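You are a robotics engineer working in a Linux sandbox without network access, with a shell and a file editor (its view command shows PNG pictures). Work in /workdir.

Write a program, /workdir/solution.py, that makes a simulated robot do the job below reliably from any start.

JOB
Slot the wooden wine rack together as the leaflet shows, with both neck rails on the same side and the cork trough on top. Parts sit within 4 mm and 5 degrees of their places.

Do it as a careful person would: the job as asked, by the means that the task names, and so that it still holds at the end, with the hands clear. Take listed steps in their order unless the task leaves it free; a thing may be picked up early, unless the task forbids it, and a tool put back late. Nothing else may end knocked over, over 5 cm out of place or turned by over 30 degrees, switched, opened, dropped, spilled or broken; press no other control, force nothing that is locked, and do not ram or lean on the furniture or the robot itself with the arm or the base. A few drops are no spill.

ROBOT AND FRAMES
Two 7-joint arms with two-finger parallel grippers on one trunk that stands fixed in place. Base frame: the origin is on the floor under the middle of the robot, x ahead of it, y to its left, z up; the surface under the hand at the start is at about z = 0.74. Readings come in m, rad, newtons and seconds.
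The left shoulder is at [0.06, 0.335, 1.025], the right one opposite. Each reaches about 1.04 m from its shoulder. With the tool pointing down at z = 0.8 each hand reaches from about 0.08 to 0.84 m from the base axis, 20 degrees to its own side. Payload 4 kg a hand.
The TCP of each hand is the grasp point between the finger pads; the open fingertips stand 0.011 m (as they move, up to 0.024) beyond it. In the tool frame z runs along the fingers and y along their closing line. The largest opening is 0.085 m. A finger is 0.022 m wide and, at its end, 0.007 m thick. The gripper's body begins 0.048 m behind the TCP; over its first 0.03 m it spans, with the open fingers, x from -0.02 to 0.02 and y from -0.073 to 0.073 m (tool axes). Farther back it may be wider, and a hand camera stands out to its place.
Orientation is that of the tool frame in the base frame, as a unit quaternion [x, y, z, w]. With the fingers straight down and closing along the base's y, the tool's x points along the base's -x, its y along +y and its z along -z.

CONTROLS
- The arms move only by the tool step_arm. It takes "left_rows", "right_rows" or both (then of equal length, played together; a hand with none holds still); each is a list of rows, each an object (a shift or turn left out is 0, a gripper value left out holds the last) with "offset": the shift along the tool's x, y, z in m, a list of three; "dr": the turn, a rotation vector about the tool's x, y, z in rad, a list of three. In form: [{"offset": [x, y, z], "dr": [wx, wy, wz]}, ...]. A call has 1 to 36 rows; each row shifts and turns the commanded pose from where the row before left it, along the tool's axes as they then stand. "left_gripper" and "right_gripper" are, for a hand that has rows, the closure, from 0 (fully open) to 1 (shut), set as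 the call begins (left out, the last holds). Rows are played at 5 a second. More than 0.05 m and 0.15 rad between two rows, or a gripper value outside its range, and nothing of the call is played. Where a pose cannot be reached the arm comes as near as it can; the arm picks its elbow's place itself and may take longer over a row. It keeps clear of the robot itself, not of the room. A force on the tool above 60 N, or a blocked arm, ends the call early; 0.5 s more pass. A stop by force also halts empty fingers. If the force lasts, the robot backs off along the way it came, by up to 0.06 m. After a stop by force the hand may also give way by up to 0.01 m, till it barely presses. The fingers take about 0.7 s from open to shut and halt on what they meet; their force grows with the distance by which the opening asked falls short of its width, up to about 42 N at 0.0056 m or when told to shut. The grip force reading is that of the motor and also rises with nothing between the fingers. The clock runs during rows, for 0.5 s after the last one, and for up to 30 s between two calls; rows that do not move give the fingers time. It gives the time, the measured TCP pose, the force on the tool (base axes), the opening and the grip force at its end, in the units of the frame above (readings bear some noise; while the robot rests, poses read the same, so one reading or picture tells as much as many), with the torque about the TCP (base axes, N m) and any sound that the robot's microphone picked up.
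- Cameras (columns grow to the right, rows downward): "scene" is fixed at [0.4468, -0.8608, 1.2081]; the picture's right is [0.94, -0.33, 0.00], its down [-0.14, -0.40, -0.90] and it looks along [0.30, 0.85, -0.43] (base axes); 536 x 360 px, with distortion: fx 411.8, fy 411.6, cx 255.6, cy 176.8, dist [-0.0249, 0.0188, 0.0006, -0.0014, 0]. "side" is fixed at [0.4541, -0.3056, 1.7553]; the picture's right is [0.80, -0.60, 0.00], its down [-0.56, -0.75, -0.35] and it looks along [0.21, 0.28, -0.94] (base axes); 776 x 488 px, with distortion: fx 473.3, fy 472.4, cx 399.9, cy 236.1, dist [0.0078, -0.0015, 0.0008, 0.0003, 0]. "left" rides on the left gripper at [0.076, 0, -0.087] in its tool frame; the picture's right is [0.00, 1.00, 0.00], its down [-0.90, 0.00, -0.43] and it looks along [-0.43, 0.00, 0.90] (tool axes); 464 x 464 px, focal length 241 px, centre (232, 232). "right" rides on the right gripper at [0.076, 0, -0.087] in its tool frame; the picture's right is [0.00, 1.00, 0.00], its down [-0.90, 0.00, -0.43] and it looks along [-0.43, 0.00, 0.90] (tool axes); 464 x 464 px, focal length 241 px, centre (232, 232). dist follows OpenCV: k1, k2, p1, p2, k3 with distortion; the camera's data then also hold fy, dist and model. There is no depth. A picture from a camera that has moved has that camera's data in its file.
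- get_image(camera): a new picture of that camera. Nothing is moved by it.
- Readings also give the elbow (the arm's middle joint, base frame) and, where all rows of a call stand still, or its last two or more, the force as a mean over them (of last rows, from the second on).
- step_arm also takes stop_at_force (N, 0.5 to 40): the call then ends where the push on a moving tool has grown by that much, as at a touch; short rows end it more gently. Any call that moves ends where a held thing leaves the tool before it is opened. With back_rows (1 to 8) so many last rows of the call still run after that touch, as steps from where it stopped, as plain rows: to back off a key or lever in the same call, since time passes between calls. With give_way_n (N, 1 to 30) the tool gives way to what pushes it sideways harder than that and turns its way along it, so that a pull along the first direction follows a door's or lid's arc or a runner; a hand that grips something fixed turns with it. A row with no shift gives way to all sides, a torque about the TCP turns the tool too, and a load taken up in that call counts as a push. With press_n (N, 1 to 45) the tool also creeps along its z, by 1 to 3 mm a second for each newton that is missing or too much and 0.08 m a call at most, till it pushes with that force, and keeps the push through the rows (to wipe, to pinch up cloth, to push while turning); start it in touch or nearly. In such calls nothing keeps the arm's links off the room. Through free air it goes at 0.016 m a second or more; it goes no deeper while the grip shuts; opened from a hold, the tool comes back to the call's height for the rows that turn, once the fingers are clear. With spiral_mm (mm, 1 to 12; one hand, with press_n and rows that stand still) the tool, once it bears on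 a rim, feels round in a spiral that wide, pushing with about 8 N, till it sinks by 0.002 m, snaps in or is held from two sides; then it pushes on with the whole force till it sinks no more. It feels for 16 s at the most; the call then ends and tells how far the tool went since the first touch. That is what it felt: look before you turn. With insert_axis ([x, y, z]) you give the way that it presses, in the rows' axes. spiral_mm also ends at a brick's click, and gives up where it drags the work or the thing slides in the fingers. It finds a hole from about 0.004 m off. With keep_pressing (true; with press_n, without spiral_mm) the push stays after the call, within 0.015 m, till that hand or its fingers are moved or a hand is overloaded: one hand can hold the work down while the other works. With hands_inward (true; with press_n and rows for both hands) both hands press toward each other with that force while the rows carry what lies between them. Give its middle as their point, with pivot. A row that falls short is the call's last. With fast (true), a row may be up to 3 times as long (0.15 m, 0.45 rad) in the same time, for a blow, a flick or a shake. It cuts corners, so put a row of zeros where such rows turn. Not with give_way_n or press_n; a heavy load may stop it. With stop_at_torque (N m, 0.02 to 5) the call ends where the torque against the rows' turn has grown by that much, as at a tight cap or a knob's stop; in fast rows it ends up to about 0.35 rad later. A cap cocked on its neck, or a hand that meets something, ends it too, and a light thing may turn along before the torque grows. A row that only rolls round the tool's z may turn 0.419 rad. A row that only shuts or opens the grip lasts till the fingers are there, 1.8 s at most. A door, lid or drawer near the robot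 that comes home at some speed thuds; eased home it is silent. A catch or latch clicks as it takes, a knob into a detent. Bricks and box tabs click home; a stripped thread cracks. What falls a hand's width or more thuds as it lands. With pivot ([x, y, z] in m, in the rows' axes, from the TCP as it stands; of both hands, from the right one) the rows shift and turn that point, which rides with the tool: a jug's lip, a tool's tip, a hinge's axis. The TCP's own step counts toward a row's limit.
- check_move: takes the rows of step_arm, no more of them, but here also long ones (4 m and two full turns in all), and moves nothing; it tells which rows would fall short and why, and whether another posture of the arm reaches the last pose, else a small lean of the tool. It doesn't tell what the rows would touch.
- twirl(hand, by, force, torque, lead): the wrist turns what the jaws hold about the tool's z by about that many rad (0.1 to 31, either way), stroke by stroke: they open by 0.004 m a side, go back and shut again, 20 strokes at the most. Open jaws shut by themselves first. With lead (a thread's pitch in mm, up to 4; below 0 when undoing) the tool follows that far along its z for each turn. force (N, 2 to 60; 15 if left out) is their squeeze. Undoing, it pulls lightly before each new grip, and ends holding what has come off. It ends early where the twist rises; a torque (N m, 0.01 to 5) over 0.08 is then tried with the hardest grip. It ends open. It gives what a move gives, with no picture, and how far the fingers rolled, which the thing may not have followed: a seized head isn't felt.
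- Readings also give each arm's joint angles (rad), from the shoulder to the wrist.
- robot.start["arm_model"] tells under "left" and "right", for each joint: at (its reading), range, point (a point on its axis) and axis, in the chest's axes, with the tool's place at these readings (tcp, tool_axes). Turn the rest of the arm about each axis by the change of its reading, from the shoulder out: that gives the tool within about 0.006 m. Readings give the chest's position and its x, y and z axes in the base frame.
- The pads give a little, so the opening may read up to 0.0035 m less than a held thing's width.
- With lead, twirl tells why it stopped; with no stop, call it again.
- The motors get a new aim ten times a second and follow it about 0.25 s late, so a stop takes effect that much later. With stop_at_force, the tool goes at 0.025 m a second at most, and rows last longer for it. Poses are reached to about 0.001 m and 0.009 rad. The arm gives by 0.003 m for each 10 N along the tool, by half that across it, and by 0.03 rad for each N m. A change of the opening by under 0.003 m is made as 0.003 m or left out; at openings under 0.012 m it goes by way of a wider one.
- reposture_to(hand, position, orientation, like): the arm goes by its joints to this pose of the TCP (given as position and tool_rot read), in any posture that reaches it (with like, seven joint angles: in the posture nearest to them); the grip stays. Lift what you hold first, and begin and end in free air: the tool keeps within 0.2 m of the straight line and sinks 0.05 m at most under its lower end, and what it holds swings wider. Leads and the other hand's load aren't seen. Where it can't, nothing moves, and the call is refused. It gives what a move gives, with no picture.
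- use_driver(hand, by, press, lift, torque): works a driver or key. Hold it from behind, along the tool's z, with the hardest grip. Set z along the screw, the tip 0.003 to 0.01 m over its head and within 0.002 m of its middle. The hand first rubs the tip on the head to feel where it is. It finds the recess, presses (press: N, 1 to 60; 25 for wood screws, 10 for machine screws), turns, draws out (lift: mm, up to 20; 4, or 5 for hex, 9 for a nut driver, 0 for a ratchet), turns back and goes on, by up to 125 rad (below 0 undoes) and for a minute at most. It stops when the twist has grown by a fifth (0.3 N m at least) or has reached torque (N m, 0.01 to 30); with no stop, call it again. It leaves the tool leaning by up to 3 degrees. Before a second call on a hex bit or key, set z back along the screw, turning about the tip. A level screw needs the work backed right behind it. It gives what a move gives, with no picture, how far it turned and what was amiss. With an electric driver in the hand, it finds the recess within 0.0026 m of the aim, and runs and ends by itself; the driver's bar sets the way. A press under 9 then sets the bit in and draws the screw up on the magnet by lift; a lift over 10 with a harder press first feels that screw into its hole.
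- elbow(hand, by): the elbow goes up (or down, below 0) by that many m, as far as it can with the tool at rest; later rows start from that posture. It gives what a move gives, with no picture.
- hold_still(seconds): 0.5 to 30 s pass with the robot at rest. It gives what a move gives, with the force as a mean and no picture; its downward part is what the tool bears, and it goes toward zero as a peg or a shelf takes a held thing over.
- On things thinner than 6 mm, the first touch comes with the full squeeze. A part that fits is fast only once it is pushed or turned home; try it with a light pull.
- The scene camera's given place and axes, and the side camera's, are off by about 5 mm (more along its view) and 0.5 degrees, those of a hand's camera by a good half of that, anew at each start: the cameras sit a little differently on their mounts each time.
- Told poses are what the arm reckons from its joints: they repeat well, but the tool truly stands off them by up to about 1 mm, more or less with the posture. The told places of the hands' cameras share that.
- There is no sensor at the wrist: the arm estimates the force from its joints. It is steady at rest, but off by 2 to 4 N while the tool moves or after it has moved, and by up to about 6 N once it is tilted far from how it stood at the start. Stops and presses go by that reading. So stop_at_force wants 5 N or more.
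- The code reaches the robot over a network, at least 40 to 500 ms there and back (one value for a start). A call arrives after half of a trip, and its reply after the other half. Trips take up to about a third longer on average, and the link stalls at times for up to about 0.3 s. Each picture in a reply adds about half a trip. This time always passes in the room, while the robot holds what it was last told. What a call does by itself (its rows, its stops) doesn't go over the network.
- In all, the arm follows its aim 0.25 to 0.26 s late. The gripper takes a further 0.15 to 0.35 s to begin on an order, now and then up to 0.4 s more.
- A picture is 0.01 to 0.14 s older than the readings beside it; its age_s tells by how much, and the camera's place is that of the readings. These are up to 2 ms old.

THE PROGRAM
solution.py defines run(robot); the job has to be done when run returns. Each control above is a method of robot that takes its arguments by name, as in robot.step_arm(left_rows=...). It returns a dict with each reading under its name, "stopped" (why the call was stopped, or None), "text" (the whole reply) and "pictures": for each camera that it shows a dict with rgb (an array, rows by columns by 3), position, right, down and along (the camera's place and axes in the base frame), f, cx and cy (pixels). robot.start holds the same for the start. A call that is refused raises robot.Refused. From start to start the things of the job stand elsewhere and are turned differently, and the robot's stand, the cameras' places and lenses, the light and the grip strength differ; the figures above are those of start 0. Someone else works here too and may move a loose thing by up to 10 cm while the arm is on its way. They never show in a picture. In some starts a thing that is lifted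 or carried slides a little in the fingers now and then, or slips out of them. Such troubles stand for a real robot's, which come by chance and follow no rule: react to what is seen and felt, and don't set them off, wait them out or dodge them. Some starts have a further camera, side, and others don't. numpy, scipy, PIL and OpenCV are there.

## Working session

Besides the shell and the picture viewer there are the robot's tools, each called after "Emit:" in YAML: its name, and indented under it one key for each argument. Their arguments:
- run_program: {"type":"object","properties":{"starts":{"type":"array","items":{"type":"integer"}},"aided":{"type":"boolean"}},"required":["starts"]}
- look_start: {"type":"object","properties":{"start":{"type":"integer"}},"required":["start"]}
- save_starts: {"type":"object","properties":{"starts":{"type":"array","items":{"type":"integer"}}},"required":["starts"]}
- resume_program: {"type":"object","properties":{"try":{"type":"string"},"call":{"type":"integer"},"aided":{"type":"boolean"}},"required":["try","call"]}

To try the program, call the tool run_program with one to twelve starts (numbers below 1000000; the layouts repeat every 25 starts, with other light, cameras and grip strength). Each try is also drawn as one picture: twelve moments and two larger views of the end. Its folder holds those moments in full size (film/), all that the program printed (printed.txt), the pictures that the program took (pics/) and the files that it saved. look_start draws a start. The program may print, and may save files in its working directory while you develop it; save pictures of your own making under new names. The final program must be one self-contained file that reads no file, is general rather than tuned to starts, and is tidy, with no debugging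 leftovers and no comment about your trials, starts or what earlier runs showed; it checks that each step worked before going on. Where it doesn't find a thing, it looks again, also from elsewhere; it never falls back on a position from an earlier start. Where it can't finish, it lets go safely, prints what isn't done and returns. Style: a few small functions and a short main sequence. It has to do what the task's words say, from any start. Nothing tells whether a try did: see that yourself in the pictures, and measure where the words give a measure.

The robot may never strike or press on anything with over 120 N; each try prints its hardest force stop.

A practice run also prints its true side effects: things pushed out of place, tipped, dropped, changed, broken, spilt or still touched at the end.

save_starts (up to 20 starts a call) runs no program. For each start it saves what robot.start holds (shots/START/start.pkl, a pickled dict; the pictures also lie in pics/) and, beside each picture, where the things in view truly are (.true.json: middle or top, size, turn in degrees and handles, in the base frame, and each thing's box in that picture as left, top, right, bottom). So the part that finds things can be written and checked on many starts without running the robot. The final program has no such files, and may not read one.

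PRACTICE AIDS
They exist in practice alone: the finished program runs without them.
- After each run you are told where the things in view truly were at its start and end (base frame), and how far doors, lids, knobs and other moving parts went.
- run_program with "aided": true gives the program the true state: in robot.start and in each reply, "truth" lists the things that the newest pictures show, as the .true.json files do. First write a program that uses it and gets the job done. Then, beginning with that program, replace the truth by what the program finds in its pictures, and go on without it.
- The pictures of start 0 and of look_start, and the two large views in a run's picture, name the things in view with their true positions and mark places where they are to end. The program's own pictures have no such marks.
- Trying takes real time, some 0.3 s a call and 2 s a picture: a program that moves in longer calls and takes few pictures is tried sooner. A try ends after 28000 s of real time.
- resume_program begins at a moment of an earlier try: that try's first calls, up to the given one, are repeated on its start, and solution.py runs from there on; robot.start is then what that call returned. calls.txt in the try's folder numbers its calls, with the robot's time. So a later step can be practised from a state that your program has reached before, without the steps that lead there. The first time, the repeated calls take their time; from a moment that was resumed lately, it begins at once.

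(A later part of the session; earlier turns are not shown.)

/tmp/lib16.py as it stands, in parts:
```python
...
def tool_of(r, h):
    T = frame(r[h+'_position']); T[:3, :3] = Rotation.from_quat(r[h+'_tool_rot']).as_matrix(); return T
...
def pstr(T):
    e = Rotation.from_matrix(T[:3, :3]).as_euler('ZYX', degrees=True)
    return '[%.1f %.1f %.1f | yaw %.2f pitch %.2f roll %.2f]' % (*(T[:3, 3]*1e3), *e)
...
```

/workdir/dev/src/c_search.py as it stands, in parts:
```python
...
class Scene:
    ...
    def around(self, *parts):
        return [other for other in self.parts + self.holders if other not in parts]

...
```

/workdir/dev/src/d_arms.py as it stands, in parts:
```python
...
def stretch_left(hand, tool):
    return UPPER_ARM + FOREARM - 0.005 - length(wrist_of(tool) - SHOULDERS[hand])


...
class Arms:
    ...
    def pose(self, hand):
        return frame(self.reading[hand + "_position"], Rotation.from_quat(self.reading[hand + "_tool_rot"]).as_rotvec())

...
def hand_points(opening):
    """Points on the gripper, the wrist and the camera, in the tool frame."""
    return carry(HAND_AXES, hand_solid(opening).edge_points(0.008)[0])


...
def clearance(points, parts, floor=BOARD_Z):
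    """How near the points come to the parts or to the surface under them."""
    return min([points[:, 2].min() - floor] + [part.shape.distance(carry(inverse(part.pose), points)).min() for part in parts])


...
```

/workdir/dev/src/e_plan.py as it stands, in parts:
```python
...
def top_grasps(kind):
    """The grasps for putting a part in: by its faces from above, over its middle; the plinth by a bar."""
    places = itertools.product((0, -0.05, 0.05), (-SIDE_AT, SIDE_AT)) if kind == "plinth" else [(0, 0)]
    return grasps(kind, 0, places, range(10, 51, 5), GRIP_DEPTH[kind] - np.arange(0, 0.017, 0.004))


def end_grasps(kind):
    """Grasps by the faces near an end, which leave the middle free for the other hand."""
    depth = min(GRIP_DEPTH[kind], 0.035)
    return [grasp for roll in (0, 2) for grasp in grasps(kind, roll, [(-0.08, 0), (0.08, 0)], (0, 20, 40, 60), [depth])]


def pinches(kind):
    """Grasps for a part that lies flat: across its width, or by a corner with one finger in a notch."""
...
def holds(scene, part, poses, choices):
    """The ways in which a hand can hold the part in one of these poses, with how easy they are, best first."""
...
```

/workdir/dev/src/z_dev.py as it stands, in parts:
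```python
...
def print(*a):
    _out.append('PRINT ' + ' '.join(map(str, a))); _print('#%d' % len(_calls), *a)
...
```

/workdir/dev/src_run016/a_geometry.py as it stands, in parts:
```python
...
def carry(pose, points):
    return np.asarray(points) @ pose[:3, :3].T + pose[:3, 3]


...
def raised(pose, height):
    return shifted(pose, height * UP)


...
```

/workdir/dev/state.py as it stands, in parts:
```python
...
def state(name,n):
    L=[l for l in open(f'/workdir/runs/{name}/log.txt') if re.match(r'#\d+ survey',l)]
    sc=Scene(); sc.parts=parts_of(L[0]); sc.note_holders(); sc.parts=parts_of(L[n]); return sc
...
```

```bash
cd /workdir; cat dev/src/f_task.py dev/src/z_dev.py dev/build.py dev/ed.py dev/kinfall.py dev/sum.py
```

```text
# ------------------------------------------------------------------ the job

class Setback(Exception):
    """A step that didn't work out."""


class Job:
    def __init__(self, robot):
        self.arms, self.scene = Arms(robot), Scene()
        self.move, self.origin, self.held = None, None, None

    # -------- moving and looking

    def travel(self, hand, goal, opening=None, load=None):
        """Up, across and down to the goal, high enough for the hand and its load to clear everything."""
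        arms, other = self.arms, OTHER[hand]
        start, points = arms.aims[hand], hand_points(round(max(opening or 0, arms.opening(hand)), 3))
        if load:
            points = np.vstack([points, carry(self.held, load.shape.points[::3])])
        if np.any(np.greater(gap(start, goal), (0.003, 0.02))):
            other_idle = self.move is None or self.move.hand == hand
            if other_idle and goal is not REST[hand] and arms_apart(hand, arms.sweep(hand, goal), [arms.aims[other]]) < 0.02:
                LOG("make way")
                self.travel(other, REST[other])
            things = self.scene.obstacles(load) + [hand_at(arms.aims[other], round(arms.opening(other), 3))]
            (up, over), nearest = route(hand, start, goal, arms.joints(hand), points, things)
            LOG("route", up=round(up[2, 3] - start[2, 3], 3), down=round(over[2, 3] - goal[2, 3], 3), nearest=round(nearest, 3))
            if nearest < 0:
                raise Setback(f"the {hand} hand has no clear way")
            stride = 0.03 if load else 0.04
            if not ((up is start or arms.move(hand, [up], stride)) and arms.swing(hand, over) and (over is goal or arms.move(hand, [goal], stride))):
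                raise Setback(f"the {hand} hand didn't get there ({arms.reading['stopped'] or 'out of reach'})")
        if opening and abs(arms.opening(hand) - opening) > 0.003:
            arms.grip(hand, opening)

    def survey(self):
        """Looks for the missing parts: closely where they were last seen, then all over the table."""
        scene = self.scene
        for closely in True, True, False:
            views, plan = [], close_looks if closely and scene.holders and scene.rack() else overview
            for hand in HANDS:
                for tool in plan(scene, hand) + [REST[hand]]:
                    with suppress(Setback):
                        self.travel(hand, tool, FULL_OPENING)
                    views.append(self.arms.look(hand))
                if not scene.holders:
                    locate_camera([view for view in views if view.mount is views[-1].mount], self.arms.pose(hand))
            scene.update(views, list(self.arms.mounts.values()))
            LOG("survey", scene.parts, views, scene.around(), missing=scene.missing())
            if scene.missing() in ([], ["trough"] * (len(scene.rack()) < len(STEPS))):
                break
        if not scene.rack() or len(scene.parts) < 7:
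            raise Setback("the parts aren't found")
        if not scene.holders:
            scene.note_holders()

    def confirm(self, views, part, freedom):
        """Fits the part to new pictures, and tells whether they show it about where it was thought to be."""
        start, others, results = part.pose, self.scene.around(part), []
        for reaches in (3, 2.5), (10, 7, 4, 2.5):
            part.pose = start
            fit(views, [([part], freedom)], others, reaches)
            results.append((agreement(views, part, others)[0], part.pose))
            LOG("confirm", [part], views, others)
            if results[-1][0] > 0.8:
                break
        share, part.pose = max(results, key=lambda result: result[0])
        return share > 0.6

    def measure(self):
        """Fits the held part and the rack to both cameras' pictures, for the part may have slid or turned between the pads."""
        arms, scene, (hand, part, _, _) = self.arms, self.scene, self.move
        if not self.holding(self.move):
            raise Setback(f"the {part.kind} slipped out")
        views, rack, others = [arms.look(hand), arms.look(OTHER[hand])], scene.rack(part), scene.around(part)
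        closing = np.round(np.abs(self.held[1, :3]))
        freedom = np.r_[0.005 - 0.004 * closing, 0.01 + 0.09 * closing]
        part.pose = arms.pose(hand) @ self.held
        fit(views, [([part], freedom), (rack, RESTING)], others, (10, 6, 4, 2.5), [views[1].wobble])
        if agreement(views, part, others)[0] < 0.85:
            guesses = jiggled(np.tile(arms.pose(hand) @ self.held, (20000, 1, 1)), np.r_[0.015 * (1 - closing), 0.25 * closing])
            found = [part] + candidates(views, others, part.kind, guesses, freedom)
            part.pose = max(found, key=lambda other: evidence(views, Part(part.kind, other.pose), others)).pose
        LOG("measure", [part] + rack, views, others, held=step_between(self.held, inverse(arms.pose(hand)) @ part.pose))
        if agreement(views, part, others)[0] < 0.55:
            raise Setback(f"the {part.kind} isn't seen in the hand")
        self.held = inverse(arms.pose(hand)) @ part.pose
        return views

    # -------- handling

    def holding(self, move):
        return abs(self.arms.opening(move.hand) - move.grasp.width) < 0.0045

    def close_on(self, move):
        """Goes gently to the grasp and shuts the fingers; tells whether they hold the part."""
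        arms, tool = self.arms, move.part.pose @ move.grasp.pose
        arms.move(move.hand, [backed(tool, 0.045)], 0.02)
        arms.move(move.hand, [tool], 0.005, force=10)
        if gap(arms.pose(move.hand), tool)[0] < 0.004:
            arms.grip(move.hand, 0)
        return self.holding(move)

    def pick(self, move):
        arms, (hand, part, grasp, _) = self.arms, move
        self.travel(hand, backed(part.pose @ grasp.pose, 0.07), grasp.opening)
        if not self.confirm([arms.look(hand)], part, spread(0.003, 0.01)):
            self.scene.lose(part)
            raise Setback(f"the {part.kind} isn't where it was")
        taken = self.close_on(move)
        self.move, self.origin, self.held = move, part.pose, inverse(arms.pose(hand)) @ part.pose
        if not taken:
            raise Setback(f"the fingers didn't get hold of the {part.kind}")

    def hand_over(self, taker):
        """Brings the held part to its goal in free air, where the other hand takes it."""
        arms, giver = self.arms, self.move
        self.travel(taker.hand, REST[taker.hand])
        self.travel(giver.hand, giver.goal @ inverse(self.held), load=giver.part)
        giver.part.pose = giver.goal
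        self.travel(taker.hand, backed(giver.goal @ taker.grasp.pose, 0.1), min(taker.grasp.opening + 0.02, FULL_OPENING))
        for _ in range(2):
            self.measure()
            self.bring(giver.goal, [0], 0.01)
        giver.part.pose = arms.pose(giver.hand) @ self.held
        if not self.close_on(taker):
            self.open_and_leave(taker)
            raise Setback(f"the {taker.hand} hand didn't take the {taker.part.kind} over")
        self.release()
        self.move, self.held = taker, inverse(arms.pose(taker.hand)) @ taker.part.pose
        self.travel(giver.hand, REST[giver.hand])

    def bring(self, goal, heights, stride, force=None):
        """Moves the held part through these heights over its goal."""
        self.arms.move(self.move.hand, [raised(goal, height) @ inverse(self.held) for height in heights], stride, force=force)

    def open_and_leave(self, move):
        self.arms.grip(move.hand, move.grasp.opening)
        self.arms.move(move.hand, [backed(self.arms.aims[move.hand], 0.07)], 0.02)

    def release(self):
        move, self.move = self.move, None
        move.part.pose = self.arms.pose(move.hand) @ self.held
        self.open_and_leave(move)

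    def set_plinth(self):
        """Slides the plinth to its site and turns it there, unless parts already sit on it."""
        arms, plinth = self.arms, self.scene.plinth
        if np.cos(heading(plinth.pose) - RACK_YAW) < 0:
            plinth.pose = plinth.pose @ HALF_TURN
        target = building_site(self.scene)
        if len(self.scene.rack()) > 1 or alike(plinth.pose, target, 0.008, 0.08):
            return
        way = target[:3, 3] - plinth.centre
        unturned = shifted(plinth.pose, way - np.clip(way, -0.012, 0.012))
        move = next(iter(direct_move(self.scene, plinth, [target, target @ HALF_TURN], [unturned])), None)
        if not move:
            raise Setback("the plinth is out of reach")
        self.pick(move)
        slide = poses_along(plinth.pose, [plinth.pose, unturned, move.goal], 0.03)[1:]
        arms.move(move.hand, [raised(pose @ inverse(self.held), 0.004) for pose in slide], 0.012)
        self.bring(move.goal, [0], 0.002)
        self.release()
        arms.move(move.hand, [raised(arms.aims[move.hand], 0.05)])
        plinth.pose = target
        if not self.confirm([arms.look(move.hand)], plinth, RESTING):
            self.scene.lose(plinth)
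            raise Setback("the plinth isn't where it was put")

    def insert(self):
        """Takes the held part to the rack, watched by the other hand, lowers it into its notches and checks that it sits there."""
        arms, scene, (hand, part, grasp, goal) = self.arms, self.scene, self.move
        plinth, engaged = scene.plinth, TROUGH_DEPTH if part.kind == "trough" else 2 * SLOT_DEPTH
        place = inverse(plinth.pose) @ goal
        hover = raised(goal, engaged + 0.022) @ inverse(self.held)
        with suppress(Setback):
            self.travel(OTHER[hand], lookout(scene, OTHER[hand], goal, arms.sweep(hand, hover) + [goal @ grasp.pose]), FULL_OPENING)
        self.travel(hand, hover, load=part)
        for stroke in range(9):
            views, goal = self.measure(), plinth.pose @ place
            LOG("stroke", stroke=stroke, off=step_between(goal, part.pose), rack=[round(evidence(views, other, scene.around()), 1) for other in scene.rack(part)])
            if max(evidence(views, other, scene.around()) for other in scene.rack(part)) < 2:
                raise Setback("the rack isn't where it was")
            if alike(goal, part.pose, 0.0025, 0.04):
                break
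            if stroke % 2:
                self.bring(goal, [engaged + 0.001, -0.0005], 0.002, force=12)
                if 0.003 < (arms.pose(hand) @ self.held)[2, 3] - goal[2, 3] < SLOT_DEPTH + 0.003:
                    arms.feel_down(hand)
            else:
                arms.move(hand, [raised(arms.aims[hand], max(goal[2, 3] + engaged + 0.018 - part.centre[2], 0))], 0.01)
                self.bring(goal, [engaged + 0.018, engaged + 0.004], 0.005)
        else:
            raise Setback(f"the {part.kind} doesn't go in")
        rack = scene.rack(part)
        self.release()
        views = [arms.look(hand), arms.look(OTHER[hand])]
        fit(views, [([part], NUDGED), (rack, RESTING)], scene.around(), (4, 3, 2.5), [views[1].wobble])
        LOG("seated", [part] + rack, views, scene.around(), off=step_between(plinth.pose @ place, part.pose))
        if part not in scene.rack() or agreement(views, part, scene.around())[0] < 0.55:
            raise Setback(f"the {part.kind} doesn't sit in its place")

    def add(self, kind, place):
        """Puts a part of this kind in its place: by one hand if one can be had so, else from hand to hand."""
        scene = self.scene
        if kind == "trough":  # It stood half hidden behind the sides.
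            for part in scene.of_kind(kind):
                scene.lose(part)
            self.survey()
        goal = scene.plinth.pose @ place
        moves = next_moves(scene, kind, goal)
        if not moves:
            raise Setback(f"no {kind} is in sight and in reach")
        LOG("plan", moves=[(move.hand, np.round(step_between(np.eye(4), move.grasp.pose), 3).tolist()) for move in moves])
        self.pick(moves[0])
        for move in moves[1:]:
            self.hand_over(move)
        if not alike(moves[-1].goal, goal, 0.01, 0.1):
            raise Setback(f"a {moves[0].part.kind} was in the way")
        self.insert()
        scene.setbacks = 0

    def let_go(self):
        """Sets down whatever is held, and takes both hands away."""
        arms = self.arms
        if self.move:
            hand, part, _, _ = self.move
            if self.holding(self.move):
                with suppress(Setback):
                    self.travel(hand, parking(self.scene, self.move, arms.aims[hand], self.held, self.origin), load=part)
                lowest = carry(arms.pose(hand) @ self.held, part.shape.points)[:, 2].min()
                drop = min(lowest - TABLE_Z, carry(arms.pose(hand), WRIST)[2] - TABLE_Z - 0.1)
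                arms.move(hand, [raised(arms.aims[hand], -drop)], 0.004, force=8)
            self.release()
            self.scene.lose(part)
        for hand in HANDS + HANDS[:1]:
            with suppress(Setback):
                self.travel(hand, REST[hand])


def run(robot):
    job = Job(robot)
    for _ in range(20):
        try:
            job.let_go()
            job.survey()
            job.set_plinth()
            for kind, place in STEPS:
                if not job.scene.seated(kind, place):
                    job.add(kind, place)
            break
        except (Setback, robot.Refused) as setback:
            print("Setback:", setback)
            job.scene.setbacks += 1
            if job.scene.setbacks > 6:
                break
    with suppress(robot.Refused):
        job.let_go()
    left = [kind for kind, place in STEPS if not job.scene.seated(kind, place)]
    print("Not in place: " + ", ".join(left) if left else "The rack is together.")


# ---- dev only
import pickle, time, traceback
_calls, _out = [], []
def _p(T):
    e = Rotation.from_matrix(T[:3, :3]).as_euler('ZYX', degrees=True)
    return '[%.1f %.1f %.1f|%.1f %.1f %.1f]' % (*(T[:3, 3]*1e3), *e)
def LOG(tag, parts=(), views=(), others=(), **kw):
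    s = '#%d %s' % (len(_calls), tag)
    for p in parts[:10 if tag == 'survey' else 2]:
        s += ' %s %s' % (p.kind, _p(p.pose))
        if len(views): s += ' ' + '/'.join('%.2f(%d)' % agreement(v, p, others) for v in ([[v] for v in views] if len(views) < 3 else [views]))
    for k, v in kw.items():
        s += ' %s=%s' % (k, np.round(v*1e3, 1).tolist() if isinstance(v, np.ndarray) else v)
    _out.append(s)
class _Spy:
    def __init__(self, robot): self._r = robot; self.start = robot.start; self.Refused = robot.Refused
    def __getattr__(self, name):
        def call(**kw):
            try: r = getattr(self._r, name)(**kw)
            except self._r.Refused as e:
                _calls.append((name, kw, {'refused': str(e)})); _out.append('REFUSED %s %s' % (name, e)); raise
            _calls.append((name, kw, {k: ({c: {a: b for a, b in p.items() if a != 'rgb'} for c, p in v.items()} if k == 'pictures' else v) for k, v in r.items()}))
            if 'left_position' in r:
                h = 'left' if 'left_rows' in kw or kw.get('hand') == 'left' else 'right'
                T = frame(r[h+'_position'], Rotation.from_quat(r[h+'_tool_rot']).as_rotvec())
                extra = [l for l in r['text'].split('\n') if not l.startswith(('time', 'left_', 'right_', 'chest', 'left joints', 'right joints'))]
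                _out.append('  %d t%.0f %s %s n%d %s F%s o%.1f g%.0f e%s %s' % (len(_calls), r['time'], name[:4], h[0], len(kw.get(h+'_rows', [])), _p(T), r[h+'_wrist_force'], r[h+'_opening']*1e3, r[h+'_finger_force'], np.round(r[h+'_elbow'], 2).tolist(), 'j'+str(np.round(r[h+'_joint angles'][4:], 1).tolist())+' '.join(extra)[:200]))
            return r
        return call
_run = run
def run(robot):
    t = time.time()
    try: _run(_Spy(robot))
    except Exception: _out.append(traceback.format_exc()); print(traceback.format_exc()[-600:])
    if type(robot).__name__ != 'Replay':
        open('log.txt', 'w').write('\n'.join(_out)+'\n')
        pickle.dump(({k: v for k, v in robot.start.items() if k != 'pictures'}, _calls), open('calls.pkl', 'wb'))
    print('real', round(time.time()-t), 'cpu', round(time.process_time()))
_print = print
def print(*a):
    _out.append('PRINT ' + ' '.join(map(str, a))); _print('#%d' % len(_calls), *a)
_travel, _dice = Job.travel, []
def _travel_and_drop(self, hand, goal, opening=None, load=None):
    if not _dice: _dice.append(np.random.default_rng(int(abs(self.arms.robot.start['left_position'][0]*1e5+time.time())) % 10**6))
    if load and INJECT and len(_dice) < 4 and gap(self.origin, self.arms.pose(hand) @ self.held)[0] < 0.005 and self.move.grasp.width < 0.055 and _dice[0].random() < INJECT:
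        _dice.append(1); h = _dice[0].uniform(0.06, 0.11)
        if _dice[0].random() < 0.3:
            a = self.arms; things = self.scene.obstacles(load) + [hand_at(a.aims[OTHER[hand]], 0.085)]
            (up, over), _ = route(hand, a.aims[hand], goal, a.joints(hand), np.vstack([hand_points(0.012), carry(self.held, load.shape.points[::3])]), things)
            a.move(hand, [up], 0.03); tools = swing(hand, up, over, a.joints(hand), 0.05)[1]; h = -_dice[0].uniform(0.1, 0.8)
            a.swing(hand, tools[int(-h*len(tools))])
        else: self.arms.move(hand, [shifted(self.arms.aims[hand], (0, _dice[0].normal(0, 0.004), h))], 0.03)
        self.arms.grip(hand, self.move.grasp.width + 0.02); self.arms.grip(hand, 0)
        raise Setback('injected drop of the %s from %.0f mm' % (load.kind, h*1e3))
    _travel(self, hand, goal, opening, load)
Job.travel = _travel_and_drop
INJECT = 0
import glob, sys, re
dev = len(sys.argv) > 1
s = ''.join(open(f).read() for f in sorted(glob.glob('/workdir/dev/src/[a-y]_*.py')))
if dev: s += open('/workdir/dev/src/z_dev.py').read() + 'INJECT = %s\n' % (sys.argv + ['0'])[2]
else: s = re.sub(r'(?m)^ *LOG\(.*\n', '', s)
open('/workdir/solution.py', 'w').write(s); compile(s, 'solution.py', 'exec'); print(len(s.split('\n')), 'lines')
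def sub(p, *pairs):
    p='/workdir/dev/src/'+p if '/' not in p else p
    s=open(p).read()
    for a,b in pairs:
        assert s.count(a)==1,(p,a,s.count(a))
        s=s.replace(a,b)
    open(p,'w').write(s)
def cut(p,a,b):
    s=open('/workdir/dev/src/'+p).read(); i=s.index(a); return s[i:s.index(b,i)] if b else s[i:]
# ideal fake robot, starting from recorded scenes with fallen parts: kinfall.py RUN:SURVEY ...
exec(open('/workdir/dev/kin.py').read().split("if __name__")[0])
import re
exec(open('/workdir/dev/state.py').read().split('import re')[1])
def LOG(tag,*a,**kw):
    if tag=='route': S['near']=min(S['near'],kw['nearest'])
    if tag=='plan' and (len(kw['moves'])>1 or VERB): print('relay',[m[0][0] for m in kw['moves']],'%.0fs'%(time.time()-t),end=' ')
_put=Fake.put
def put(s,h,T,j=None): _put(s,h,T,j); S['x']=max(S.get('x',0),T[0,3])
Fake.put=put
for arg in sys.argv[1:]:
    name,n=arg.split(':'); ST=int(name.split('start')[1])%25; sc=state(name,int(n))
    def update(s,views,mounts):
        if not s.holders: s.parts,s.holders=sc.parts,sc.holders
        s.parts+=s.lost; s.lost=[]; _up(s,views,mounts)
    Scene.update=update; Scene.refit=lambda *a: None; Scene.search=lambda *a: None
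    if 'trough' in sc.missing(): sc.parts+=[p for p in true_parts(ST) if p.kind=='trough']
    S=dict(near=9,stretch=9,j=np.zeros(7),ey=0,rep=0); t=time.time(); f=Fake(ST); print(arg,[p.kind for p in sc.parts if not p.upright],sc.missing(),end=' '); run(f); S.pop('L',0)
    print('   calls',f.calls,' '.join('%s=%s'%(k,np.round(v,3 if np.ndim(v)==0 else 2).tolist()) for k,v in S.items()),'%.0fs'%(time.time()-t),flush=True)
import sys,re
for n in sys.argv[1:]:
    print('==',n)
    for l in open(f'/workdir/runs/{n}/log.txt'):
        if l.startswith('PRINT'): print('   ',l.strip()[6:150])
        elif re.match(r'#\d+ survey',l):
            odd=[f'{k} [{a}|{b}] {c}' for k,a,b,c in re.findall(r'(plinth|side|neck rail|belly rail|trough) \[([^|]*)\|([^\]]*)\] (\S+)',l) if max(abs(float(x)) for x in b.split()[1:])>3 or float(c[:4])<0.7]
            print(l.split()[0],'survey',*odd,l[l.index('missing'):].strip())
        elif re.match(r'#\d+ plan',l) and l.count("('")>1: print(l.strip().replace('0.','.'))
        elif re.match(r'#\d+ seated',l): print(l.split()[0],'seated',l.split()[2],l[l.index('off='):].strip())
```

```bash
cd /workdir; cat dev/kin.py dev/state.py dev/lib.py; python3 dev/sum.py 019_start130 019_start135 | cut -c1-260
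```

```text
# whole program on an ideal fake robot with perfect vision: checks plans and routes
exec(open('/workdir/dev/lib.py').read())
import types
VERB=os.environ.get('V')
def LOG(tag,*a,**kw):
    if tag=='make way': S['mw']=S.get('mw',0)+1
    if tag=='route':
        S['near']=min(S['near'],kw['nearest']); 
        if VERB: print(tag,kw)
class Fake:
    class Refused(Exception): pass
    def __init__(s,st):
        s.start=pickle.load(open(f'/workdir/shots/{st}/start.pkl','rb')); s.r=dict(s.start); s.r['stopped']=None; s.calls=0
        s.T={h:tool_of(s.r,h) for h in HANDS}
    def put(s,h,T,j=None):
        s.T[h]=T; s.r=dict(s.r); s.r[h+'_position']=T[:3,3]; s.r[h+'_tool_rot']=Rotation.from_matrix(T[:3,:3]).as_quat()
        s.r[h+'_joint angles']=posture(h,T,np.array(s.r[h+'_joint angles'])) if j is None else j
        S['stretch']=min(S['stretch'],stretch_left(h,T)); S['j']=np.maximum(S['j'],np.abs(s.r[h+'_joint angles']))
        S['arms']=min(S.get('arms',9),arms_apart(h,[T],[s.T[OTHER[h]]]))
        if h=='left': S['ey']=max(S['ey'],elbow_up(h,T)[0][1])
    def step_arm(s,**kw):
        s.calls+=1
        for h in HANDS:
            for row in kw.get(h+'_rows',[]):
                o,d=row.get('offset',(0,0,0)),row.get('dr',(0,0,0)); assert np.linalg.norm(o)<=0.05 and np.linalg.norm(d)<=0.15
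                if row: s.put(h,s.T[h]@frame(o,d))
            if h+'_gripper' in kw: s.r=dict(s.r); s.r[h+'_opening']=max(FULL_OPENING*(1-kw[h+'_gripper']),0.012)
        return s.r
    def reposture_to(s,hand,position,orientation,like):
        s.calls+=1; S['rep']+=1
        if VERB: print('   rep',hand,np.round(position,2),np.round(like,1))
        s.put(hand,frame(position,Rotation.from_quat(orientation).as_rotvec()),np.array(like)); return s.r
def fit(*a,**k): pass
def locate_camera(*a): pass
def agreement(*a,**k): return 1,1000
Arms.look=lambda s,h: types.SimpleNamespace(wobble=None,mount=None)
Job.holding=lambda s,m: True
_up=Scene.update
def update(s,views,mounts):
    if not s.holders: s.parts=true_parts(ST)
    s.parts+=s.lost; s.lost=[]
Scene.update=update
_lo=lookout
def lookout(sc,h,goal,busy):
    T=_lo(sc,h,goal,busy); S.setdefault('L',[]).append(np.linalg.norm(carry(T,CAMERA)-goal[:3,3])); return T
if __name__=='__main__':
  for ST in map(int,sys.argv[1:]):
    S=dict(near=9,stretch=9,j=np.zeros(7),ey=0,rep=0); t=time.time(); f=Fake(ST); print(ST,end=' '); run(f)
    print('   calls',f.calls,' '.join('%s=%s'%(k,np.round(v,3 if np.ndim(v)==0 else 2).tolist()) for k,v in S.items() if k not in('j','ey','rep')),'%.0fs'%(time.time()-t),flush=True)
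# rebuild a Scene from a run's log: holders from the first survey, parts from survey number n
exec(open('/workdir/dev/lib.py').read())
import re
def parts_of(line):
    out=[]
    for k,a,b in re.findall(r'(plinth|side|neck rail|belly rail|trough) \[([^|]*)\|([^\]]*)\]',line):
        T=frame(np.array(a.split(),float)/1e3); T[:3,:3]=Rotation.from_euler('ZYX',np.array(b.split(),float),degrees=True).as_matrix(); out.append(Part(k,T))
    return out
def state(name,n):
    L=[l for l in open(f'/workdir/runs/{name}/log.txt') if re.match(r'#\d+ survey',l)]
    sc=Scene(); sc.parts=parts_of(L[0]); sc.note_holders(); sc.parts=parts_of(L[n]); return sc
def tl(T): return '%4.0f/%2.0f'%(np.degrees(heading(T)),np.degrees(np.arccos(-T[2,2])))
import glob, pickle, json, time, os, sys
for _f in sorted(glob.glob('/workdir/dev/src/[a-y]_*.py')):
    exec(compile(open(_f).read(), _f, 'exec'))
np.set_printoptions(precision=3, suppress=True, linewidth=170)
def tool_of(r, h):
    T = frame(r[h+'_position']); T[:3, :3] = Rotation.from_quat(r[h+'_tool_rot']).as_matrix(); return T
def load_views(path):
    L = pickle.load(open(path, 'rb'))
    mounts = {h: Unknown(np.eye(4), spread(0.003, 0.006)) for h in HANDS}
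    views = []
    for h, r, s in L:
        hands = [hand_at(tool_of(s, k), s[k+'_opening'], k != h) for k in HANDS]
        v = View(r['pictures'][h], mounts[h], hands); v.rgb = r['pictures'][h]['rgb']; v.hand = h; views.append(v)
    return views, mounts
def true_parts(start):
    th = {}
    for f in glob.glob(f'/workdir/shots/{start%25}/pics/*.true.json'):
        for t in json.load(open(f))['things']: th[(t['name'], tuple(t['centre']))] = t
    out = []
    for t in sorted(th.values(), key=lambda t: t['centre'][1]):
        k = {'rack plinth': 'plinth', 'rack side': 'side', 'cork trough': 'trough'}.get(t['name'], t['name'])
        if k in SHAPES: out.append(Part(k, level(t['centre'], np.radians(t['yaw']+(90 if k == 'plinth' else 0)))))
    return out
def draw(v, parts, s=2, hide=None):
    rgb = np.clip(np.sqrt(v.image)-40, 0, 255)
    im = cv2.resize((255*(rgb[:, :, ::-1]/255)**0.8).astype('u1'), None, fx=s, fy=s, interpolation=cv2.INTER_CUBIC)
    for p in parts:
        _, px, n = v.edges_of(p, list({*parts, *(hide or [])}))
        if not len(px): continue
        o, st = v.steps_near(px, n, 2.5); ok = ((np.abs(o) < 1) & (st > np.maximum(.05, .4*st[:, :1]))).any(1)
        for q, k in zip(px, ok):
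            cv2.circle(im, tuple(np.round(((q+0.5)*s-0.5)*16).astype(int).tolist()), 14, (0, 255, 0) if k else (0, 0, 255), -1, cv2.LINE_AA, 4)
    return im
def sheet(ims, cols, path='/tmp/a.png'):
    ims = list(ims)
    while len(ims) % cols: ims.append(ims[0]*0)
    cv2.imwrite(path, np.vstack([np.hstack(ims[i:i+cols]) for i in range(0, len(ims), cols)]))
def pstr(T):
    e = Rotation.from_matrix(T[:3, :3]).as_euler('ZYX', degrees=True)
    return '[%.1f %.1f %.1f | yaw %.2f pitch %.2f roll %.2f]' % (*(T[:3, 3]*1e3), *e)
def load_run(name):
    """start dict and calls of a run, with the pictures' rgb put back"""
    d = (glob.glob(f'/workdir/runs/{name}') or sorted(glob.glob(f'/workdir/runs/{name}*')))[0]
    start, calls = pickle.load(open(d+'/calls.pkl', 'rb'))
    files = [f for f in sorted(glob.glob(d+'/pics/*.png'), key=lambda f: int(os.path.basename(f).split('_')[0])) if not os.path.basename(f).startswith('000_')]
    shots = [(c, p) for n, kw, r in calls for c, p in r.get('pictures', {}).items()]
    files = files[len(files)-len(shots):]
    for f, (c, p) in zip(files, shots):
        assert f.endswith(c+'.png'), (f, c)
        p['rgb'] = cv2.imread(f)[:, :, ::-1].copy(); p['file'] = f
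    return start, calls
def run_views(name):
    start, calls = load_run(name); s = start; out = {}
    mounts = {h: Unknown(np.eye(4), spread(0.003, 0.006)) for h in HANDS}
    for i, (n, kw, r) in enumerate(calls):
        if 'left_position' in r: s = r
        for h, p in r.get('pictures', {}).items():
            if h in HANDS:
                v = View(p, mounts[h], [hand_at(tool_of(s, k), s[k+'_opening'], k != h) for k in HANDS])
                v.rgb, v.hand, v.reading = p['rgb'], h, s; out[i+1] = v
    return out, mounts
def true_board(start):
    r = min([p for p in true_parts(start) if p.kind == 'neck rail'], key=lambda p: p.centre[1])
    return Part('plinth', level((*carry(r.pose, (0.01, -0.175, 0))[:2], 0.7445), heading(r.pose)))
    for f in glob.glob(f'/workdir/shots/{start%25}/pics/*.true.json'):
        for t in json.load(open(f))['things']:
            if t['name'] == 'blue work board': return Part('board', level((*t['centre'][:2], 0.7445), np.radians(t['yaw']+90)))
def surveyed(st):
    views,mounts=load_views(glob.glob(f'/workdir/runs/00[45]_start{st}/log.pkl')[0]); parts=true_parts(st)
    fit(views,[([p],ANY_WAY if p.kind=='trough' else [0.003, 0.003, 0.001, 0.003, 0.003, 0.02]) for p in parts],reaches=(8,6,4,2.5),cameras=[v.wobble for v in views]+list(mounts.values()))
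    return views,mounts,parts
def crop(v, parts, at, half=70, s=4, hide=None):
    c=np.clip(v.project(np.array([at]))[0],half,464-half).astype(int)
    return draw(v,parts,s,hide)[(c[1]-half)*s:(c[1]+half)*s,(c[0]-half)*s:(c[0]+half)*s]
== 019_start130
#38 survey missing=[]
#76 seated neck off=[0.0, -0.1, 0.5, 3.6, 0.7, 1.1]
#98 seated belly off=[-0.2, -0.4, 0.5, 1.7, 1.7, 0.2]
    Setback: injected drop of the side from -599 mm
#162 survey plinth [679.7 -74.1 765.7|60.1 0.2 -0.1] 0.67(5123) missing=['side']
#196 survey side [746.9 -97.5 784.5|-34.1 -11.0 -89.3] 0.90(3329) missing=[]
#196 plan moves=[('right', [-.065, -.009, -.061, -1.209, -1.209, -1.209]), ('left', [-.096, .0, .043, 2.721, -.0, 1.571]), ('right', [.003, -.0, .039, -.0, -2.618, -.0])]
    Setback: the fingers didn't get hold of the side
#241 survey side [774.6 -80.2 783.3|-14.7 -10.2 -91.1] 0.86(3410) missing=['neck rail']
#275 survey side [774.9 -80.2 783.3|-14.6 -10.1 -91.2] 0.86(3069) neck rail [741.8 7.0 798.2|-19.6 -2.2 -8.0] 0.94(3013) missing=[]
    Setback: a neck rail was in the way
#308 survey side [773.9 -80.7 783.1|-15.0 -10.1 -91.1] 0.87(1428) missing=[]
#308 plan moves=[('right', [-.065, -.009, -.061, -1.209, -1.209, -1.209]), ('left', [.091, .0, .045, 3.142, .0, .0]), ('right', [-.007, .0, .042, 2.952, -.0, 1.074])]
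    Setback: the side isn't seen in the hand
#365 survey side [775.2 -81.6 783.9|-18.2 -11.0 89.8] 0.91(3385) missing=[]
#365 plan moves=[('right', [-.065, .009, .061, 1.209, 1.209, -1.209]), ('left', [-.087, .0, -.047, .0, .698, .0]), ('right', [-.005, .0, .042, 2.996, -.0, .945])]
    Setback: the side isn't seen in the hand
#419 survey side [779.0 -119.7 786.8|-20.3 -12.6 -89.9] 0.90(3053) missing=[]
#444 seated neck off=[-0.4, 0.1, 0.3, 6.7, 3.6, 2.1]
    Setback: no side is in sight and in reach
#451 survey side [681.8 -341.9 805.1|-0.8 0.0 -0.0] 0.00(0)/0.98(256) side [682.4 -293.9 805.5|-0.8 -0.1 -0.1] 0.00(0)/0.87(261) side [681.2 -390.2 805.2|-0.8 0.0 -0.3] 0.00(0)/0.95(280) trough [680.8 -446.9 761.3|-0.7 -0.0 -0.1] 0.00(0)/0.82(623) side [779.5 
    Setback: no side is in sight and in reach
#453 survey side [681.9 -342.1 805.2|-0.7 0.0 -0.0] 0.00(0)/0.98(240) side [682.5 -294.2 805.5|-0.8 -0.1 -0.1] 0.00(0)/0.89(261) side [681.3 -390.5 805.2|-0.8 0.0 -0.3] 0.00(0)/0.95(254) trough [681.0 -447.3 761.3|-0.7 -0.0 -0.1] 0.00(0)/0.82(623) side [779.5 
    Setback: no side is in sight and in reach
#455 survey side [682.0 -342.2 805.2|-0.8 0.0 -0.0] 0.00(0)/0.97(239) side [682.5 -294.3 805.4|-0.7 -0.0 -0.1] 0.00(0)/0.89(261) side [681.3 -390.5 805.2|-0.8 0.0 -0.3] 0.00(0)/0.95(256) trough [681.0 -447.3 761.3|-0.7 -0.0 -0.1] 0.00(0)/0.82(623) side [779.5 
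    Setback: no side is in sight and in reach
#457 survey side [681.8 -342.2 805.2|-0.8 0.0 -0.0] 0.00(0)/0.97(239) side [682.5 -294.3 805.4|-0.7 -0.0 -0.1] 0.00(0)/0.89(261) side [681.2 -390.5 805.2|-0.8 0.0 -0.3] 0.00(0)/0.94(253) trough [681.0 -447.3 761.2|-0.7 -0.0 -0.1] 0.00(0)/0.82(623) side [779.5 
    Setback: no side is in sight and in reach
#459 survey side [681.7 -342.2 805.2|-0.8 0.0 -0.0] 0.00(0)/0.97(239) side [682.5 -294.3 805.4|-0.8 -0.0 -0.1] 0.00(0)/0.88(261) side [681.2 -390.5 805.2|-0.8 0.0 -0.3] 0.00(0)/0.94(253) trough [680.9 -447.3 761.2|-0.7 -0.0 -0.1] 0.00(0)/0.82(623) side [779.5 
    Setback: no side is in sight and in reach
#461 survey side [681.8 -342.2 805.2|-0.7 0.0 -0.0] 0.00(0)/0.97(239) side [682.4 -294.3 805.4|-0.8 -0.0 -0.1] 0.00(0)/0.88(261) side [681.1 -390.5 805.2|-0.8 0.0 -0.3] 0.00(0)/0.94(253) trough [680.9 -447.4 761.2|-0.7 -0.0 -0.1] 0.00(0)/0.81(623) side [779.5 
    Setback: no side is in sight and in reach
    Not in place: side, side, neck rail, belly rail, side, side, trough
== 019_start135
#39 survey missing=[]
    Setback: injected drop of the neck rail from 101 mm
#91 survey neck rail [680.9 47.9 768.4|-0.3 0.0 -89.8] 0.91(1442) trough [678.3 -519.6 764.0|-0.6 1.1 -10.6] 0.80(544) missing=[]
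#115 seated neck off=[-0.5, 0.3, 0.1, 5.3, 1.3, -1.2]
#137 seated belly off=[-0.0, 0.1, 0.2, 2.7, -0.3, 2.2]
#168 seated side off=[-0.2, 0.4, 0.1, -0.9, -1.0, 2.5]
#192 seated side off=[-0.5, -0.1, 0.5, -0.2, -1.6, 0.9]
#192 plan moves=[('left', [-.074, -.017, .0, -1.561, .206, -.206]), ('right', [.096, -.0, .017, -.0, -2.094, -.0]), ('left', [-.0, .0, .013, 3.067, -.0, .68])]
    Setback: the left hand didn't get there (stopped in row 4 (left hand): the held thing left the tool; the commanded pose is now the measured one)
#225 survey trough [677.9 -519.9 762.6|-0.4 -0.2 -10.3] 0.75(544) neck rail [683.6 48.2 768.3|-0.7 -0.0 -89.6] 0.89(2032) missing=[]
#225 plan moves=[('left', [.012, -.017, .0, -1.561, .206, -.206]), ('right', [.087, -.0, .021, -.0, -2.443, -.0]), ('left', [-.005, .0, .012, 2.996, -.0, .945])]
    Setback: the left hand didn't get there (stopped in row 4 (left hand): the held thing left the tool; the commanded pose is now the measured one)
#253 survey trough [678.2 -520.3 762.0|-0.2 -1.0 -10.2] 0.75(544) neck rail [682.8 49.6 768.5|-0.8 -0.0 -89.8] 0.89(1968) missing=[]
#253 plan moves=[('left', [.005, -.015, .0, -1.571, -.0, -.0]), ('right', [-.096, -.0, -.017, .0, 1.047, .0]), ('left', [-.003, .0, .013, 3.035, -.0, .813])]
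#315 seated neck off=[1.0, -0.3, -1.5, 6.2, 1.3, 0.7]
#340 seated belly off=[-0.2, -0.4, 0.0, 1.9, -0.3, -0.3]
    Setback: injected drop of the side from 106 mm
#378 survey trough [678.6 -520.5 760.1|-0.4 -0.3 -11.7] 0.69(2186) side [683.7 -440.4 813.5|-0.4 -0.0 25.2] 0.83(1689) missing=['side']
#414 survey trough [678.2 -521.0 757.4|-0.4 0.1 -10.8] 0.63(3763) side [683.6 -440.5 813.4|-0.4 -0.1 25.2] 0.92(2500) side [679.0 -470.3 806.4|-0.3 -0.1 5.8] 0.94(2121) missing=[]
#414 plan moves=[('right', [-.065, .013, .065, 1.584, -1.584, .914]), ('left', [.087, -.0, .047, -.0, -2.443, -.0]), ('right', [-.005, .0, .034, 2.996, -.0, .945])]
#480 seated side off=[0.4, 0.5, 0.4, -4.5, 2.5, 0.2]
    Setback: the right hand didn't get there (stopped in row 5 (right hand): the held thing left the tool; the commanded pose is now the measured on
#516 survey side [682.8 -523.9 779.8|1.6 -0.1 89.9] 0.94(1744) missing=['trough']
#516 plan moves=[('right', [-.065, .003, .061, 1.209, -1.209, 1.209]), ('left', [.087, -.0, .047, -.0, -2.443, -.0]), ('right', [-.003, .0, .035, 3.035, -.0, .813])]
#579 seated side off=[-0.4, 0.3, 1.0, -1.8, 3.6, 2.4]
#613 survey missing=[]
    Setback: injected drop of the trough from -521 mm
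#652 survey missing=[]
#674 survey missing=[]
#674 plan moves=[('left', [.085, -.0, .014, -.0, -2.443, -.0]), ('right', [-.001, .0, .015, 3.035, -.0, .813])]
    Setback: the left hand didn't get there (stopped in row 6 (left hand): the arm was blocked (hand on something outside); the commanded pose is no
#682 survey belly rail [634.7 -221.8 914.1|-29.8 0.0 0.0] 0.00(0)/0.92(308) side [763.7 -197.7 976.1|60.2 -0.0 0.0] 0.00(0)/0.79(269) trough [698.1 -324.3 777.9|157.2 -0.0 0.1] 0.00(0)/0.84(546) missing=[]
#697 survey missing=[]
#697 plan moves=[('left', [.085, -.0, .014, -.0, -2.443, -.0]), ('right', [-.001, .0, .015, 3.035, -.0, .813])]
    Setback: the left hand didn't get there (out of reach)
#705 survey belly rail [635.4 -220.4 914.6|-30.1 0.0 -0.1] 0.00(0)/0.80(366) side [764.7 -197.0 976.3|59.9 0.1 0.0] 0.00(0)/0.82(265) trough [699.0 -323.6 777.7|157.2 0.0 -0.0] 0.00(0)/0.88(546) missing=['side']
#707 survey belly rail [635.3 -220.5 914.9|-30.1 0.0 -0.2] 0.00(0)/0.81(367) side [764.6 -197.0 976.6|59.9 0.2 0.0] 0.00(0)/0.81(264) trough [698.8 -323.6 777.8|157.2 0.0 -0.0] 0.00(0)/0.89(546) missing=['side']
#734 survey neck rail [720.7 -73.3 914.5|-30.1 0.0 -0.3] 0.68(1963) missing=['side']
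    Setback: no side is in sight and in reach
#736 survey belly rail [635.0 -220.5 915.2|-30.1 0.0 -0.2] 0.00(0)/0.81(366) side [764.3 -196.8 976.9|59.9 0.2 0.0] 0.00(0)/0.81(265) trough [698.6 -323.7 778.5|157.2 -0.0 -0.1] 0.00(0)/0.85(546) missing=['side']
#768 survey trough [689.5 -332.8 783.4|164.6 -4.5 -11.9] 0.92(591) missing=['plinth', 'side', 'neck rail', 'belly rail']
#795 survey missing=['plinth', 'side', 'neck rail', 'belly rail']
    Setback: the parts aren't found
#822 survey neck rail [608.7 -30.9 780.6|-2.3 0.3 1.0] 0.62(2894) missing=['plinth', 'side', 'neck rail', 'belly rail']
#850 survey neck rail [608.4 -30.7 780.2|-2.2 0.2 1.0] 0.63(2828) missing=['plinth', 'side', 'neck rail', 'belly rail']
#876 survey neck rail [607.9 -30.6 780.0|-2.3 0.2 1.0] 0.61(2908) missing=['plinth', 'side', 'neck rail', 'belly rail']
    Setback: the parts aren't found
#903 survey neck rail [608.2 -30.6 779.8|-2.2 0.2 1.0] 0.63(2839) side [966.6 -248.9 802.0|89.2 -6.3 30.6] 0.60(2323) missing=['plinth', 'side', 'neck rail', 'belly rail']
#928 survey neck rail [608.7 -31.1 779.9|-2.2 0.1 1.0] 0.63(2785) belly rail [602.6 -197.0 791.0|177.9 -0.1 0.1] 0.69(2718) missing=['plinth', 'side', 'neck rail', 'belly rail']
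#955 survey neck rail [608.6 -30.8 779.9|-2.2 0.1 1.0] 0.61(2864) missing=['plinth', 'side', 'neck rail', 'belly rail']
    Setback: the parts aren't found
    Not in place: neck rail, belly rail, side, side, neck rail, belly rail, side, side, trough
```

```bash
cd /workdir; grep -n -A8 "^#674 plan" runs/019_start135/log.txt | cut -c1-230; cat > /tmp/t1.py <<'E'
exec(open('/workdir/dev/state.py').read())
L=[l.split()[0] for l in open('/workdir/runs/019_start135/log.txt') if re.match(r'#\d+ survey',l)]
sc=state('019_start135',L.index('#674'))
for p in sc.parts: print(p.kind,pstr(p.pose))
start,calls=pickle.load(open('/workdir/runs/019_start135/calls.pkl','rb'))
for i in range(674,680):
    r=calls[i][2]
    if 'left_position' in r:
        T=tool_of(r,'left'); print(i+1,calls[i][0],pstr(T),[round(clearance(carry(T,hand_points(0.0853)),[p],0)*1e3) for p in sc.parts])
E
python3 /tmp/t1.py
```

```text
754:#674 plan moves=[('left', [0.085, -0.0, 0.014, -0.0, -2.443, -0.0]), ('right', [-0.001, 0.0, 0.015, 3.035, -0.0, 0.813])]
755-#674 route up=0.0 down=0.165 nearest=0.02
756-  675 t1469 repo l n0 [668.7 51.7 1105.7|-9.8 -28.9 -176.4] F[0.4, 0.5, 1.0] o84.9 g0 e[0.25, 0.22, 1.38] j[0.3, 1.1, -0.4]
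757-  676 t1471 repo l n0 [578.6 -273.1 1011.5|-22.7 -39.8 -180.0] F[0.2, -1.3, -0.7] o84.9 g0 e[0.24, 0.07, 1.3] j[0.5, 0.9, -0.8]
758-  677 t1474 step l n6 [584.0 -281.8 898.6|-26.5 -40.8 -174.7] F[1.3, 0.5, 0.9] o84.9 g0 e[0.23, 0.02, 1.26] j[0.6, 0.7, -1.0]stops so far: 1 stopped in row 6 (left hand): the arm was blocked (hand on something outside); the co
759-PRINT Setback: the left hand didn't get there (stopped in row 6 (left hand): the arm was blocked (hand on something outside); the commanded pose is now the measured one)
760-#677 route up=0.105 down=0.0 nearest=0.019
761-  678 t1476 step l n4 [583.0 -281.0 1000.7|-25.9 -41.1 -176.2] F[-0.1, -0.2, 0.3] o84.9 g0 e[0.23, 0.05, 1.29] j[0.5, 0.9, -0.8]stops so far: 1
762-  679 t1478 repo l n0 [674.2 49.3 1102.3|-10.7 -29.2 -174.5] F[0.8, -0.1, -1.3] o84.9 g0 e[0.26, 0.22, 1.38] j[0.3, 1.1, -0.5]stops so far: 1
plinth [677.6 -148.3 767.1 | yaw 60.40 pitch 0.00 roll 0.00]
belly rail [635.6 -222.2 790.2 | yaw -29.60 pitch 0.00 roll 0.00]
neck rail [719.6 -74.4 790.1 | yaw -29.60 pitch 0.00 roll 0.00]
side [590.7 -98.9 852.2 | yaw 60.40 pitch 0.00 roll 0.00]
side [764.6 -197.7 852.1 | yaw 60.40 pitch 0.00 roll 0.00]
belly rail [635.7 -222.2 914.2 | yaw -29.60 pitch 0.00 roll 0.00]
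neck rail [719.7 -74.4 914.1 | yaw -29.60 pitch 0.00 roll 0.00]
side [764.7 -197.7 976.1 | yaw 60.40 pitch 0.00 roll 0.00]
side [590.8 -98.9 976.2 | yaw 60.40 pitch 0.00 roll 0.00]
trough [698.7 -324.1 777.8 | yaw 157.20 pitch 0.00 roll 0.10]
675 reposture_to [668.7 51.7 1105.7 | yaw -9.82 pitch -28.89 roll -176.40] [305, 337, 270, 181, 256, 248, 148, 185, 60, 401]
676 reposture_to [578.6 -273.1 1011.5 | yaw -22.69 pitch -39.83 roll -180.00] [221, 177, 258, 108, 149, 56, 191, 109, 20, 208]
677 step_arm [584.0 -281.8 898.6 | yaw -26.50 pitch -40.82 roll -174.74] [126, 71, 203, 37, 100, 5, 175, 99, 2, 94]
678 step_arm [583.0 -281.0 1000.7 | yaw -25.86 pitch -41.10 roll -176.17] [216, 169, 256, 107, 138, 50, 193, 101, 21, 195]
679 reposture_to [674.2 49.3 1102.3 | yaw -10.69 pitch -29.18 roll -174.48] [300, 334, 266, 177, 249, 246, 144, 178, 56, 397]
680 reposture_to [579.8 300.5 1179.9 | yaw -0.24 pitch -20.15 roll -179.96] [464, 538, 436, 369, 494, 467, 346, 440, 295, 632]
```

```bash
cd /workdir; cat > /tmp/t2.py <<'E'
exec(open('/workdir/dev/state.py').read())
L=[l.split()[0] for l in open('/workdir/runs/019_start130/log.txt') if re.match(r'#\d+ survey',l)]
sc=state('019_start130',L.index('#453'))
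for p in sc.parts: print(p.kind,pstr(p.pose))
part=[p for p in sc.parts if not p.upright][0]
t=time.time(); st=holds(sc,part,[part.pose],top_grasps(part.kind)[::5]+end_grasps(part.kind)+pinches(part.kind)); print(len(st),time.time()-t)
for s,m in st[:10]:
    T=part.pose@m.grasp.pose
    print(round(s,3),m.hand,pstr(T),m.grasp.width,[round(stretch_left(m.hand,raised(T,h)),3) for h in (0,.1,.2)])
print([ (p.kind,round(clearance(part.points,[p],0)*1e3)) for p in sc.around(part)])
E
python3 /tmp/t2.py
```

```text
side [681.9 -342.1 805.2 | yaw -0.70 pitch 0.00 roll 0.00]
neck rail [688.4 159.7 778.9 | yaw -0.70 pitch 0.00 roll 0.20]
side [682.5 -294.2 805.5 | yaw -0.80 pitch -0.10 roll -0.10]
belly rail [690.0 279.6 779.2 | yaw 179.40 pitch 0.10 roll 0.00]
side [681.3 -390.5 805.2 | yaw -0.80 pitch 0.00 roll -0.30]
trough [681.0 -447.3 761.3 | yaw -0.70 pitch 0.00 roll -0.10]
belly rail [678.3 -155.8 788.9 | yaw -19.80 pitch -0.10 roll -0.10]
plinth [707.2 -75.8 765.8 | yaw 70.20 pitch 0.10 roll -0.10]
neck rail [736.0 4.2 788.7 | yaw -19.80 pitch -0.10 roll -0.10]
side [779.5 -119.4 786.3 | yaw -20.20 pitch -12.60 roll -89.90]
3 0.3218224048614502
-0.017 right [738.7 -40.0 780.8 | yaw 69.82 pitch -0.10 roll 167.40] 0.0794 [np.float64(0.035), np.float64(0.02), np.float64(-0.009)]
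-0.083 left [738.7 -40.0 780.8 | yaw 69.82 pitch -0.10 roll 167.40] 0.0794 [np.float64(0.019), np.float64(0.004), np.float64(-0.024)]
-0.083 left [738.7 -40.0 780.8 | yaw -110.18 pitch 0.10 roll -167.40] 0.0794 [np.float64(0.019), np.float64(0.004), np.float64(-0.024)]
[('side', 146), ('neck rail', 185), ('side', 101), ('belly rail', 305), ('side', 192), ('trough', 226), ('belly rail', 6), ('plinth', 0), ('neck rail', 39), ('rail holder', 118), ('side holder', 69), ('side holder', 155), ('rail holder', 238), ('rail holder', 178), ('side holder', 110), ('rail holder', 298), ('side holder', 201)]
```

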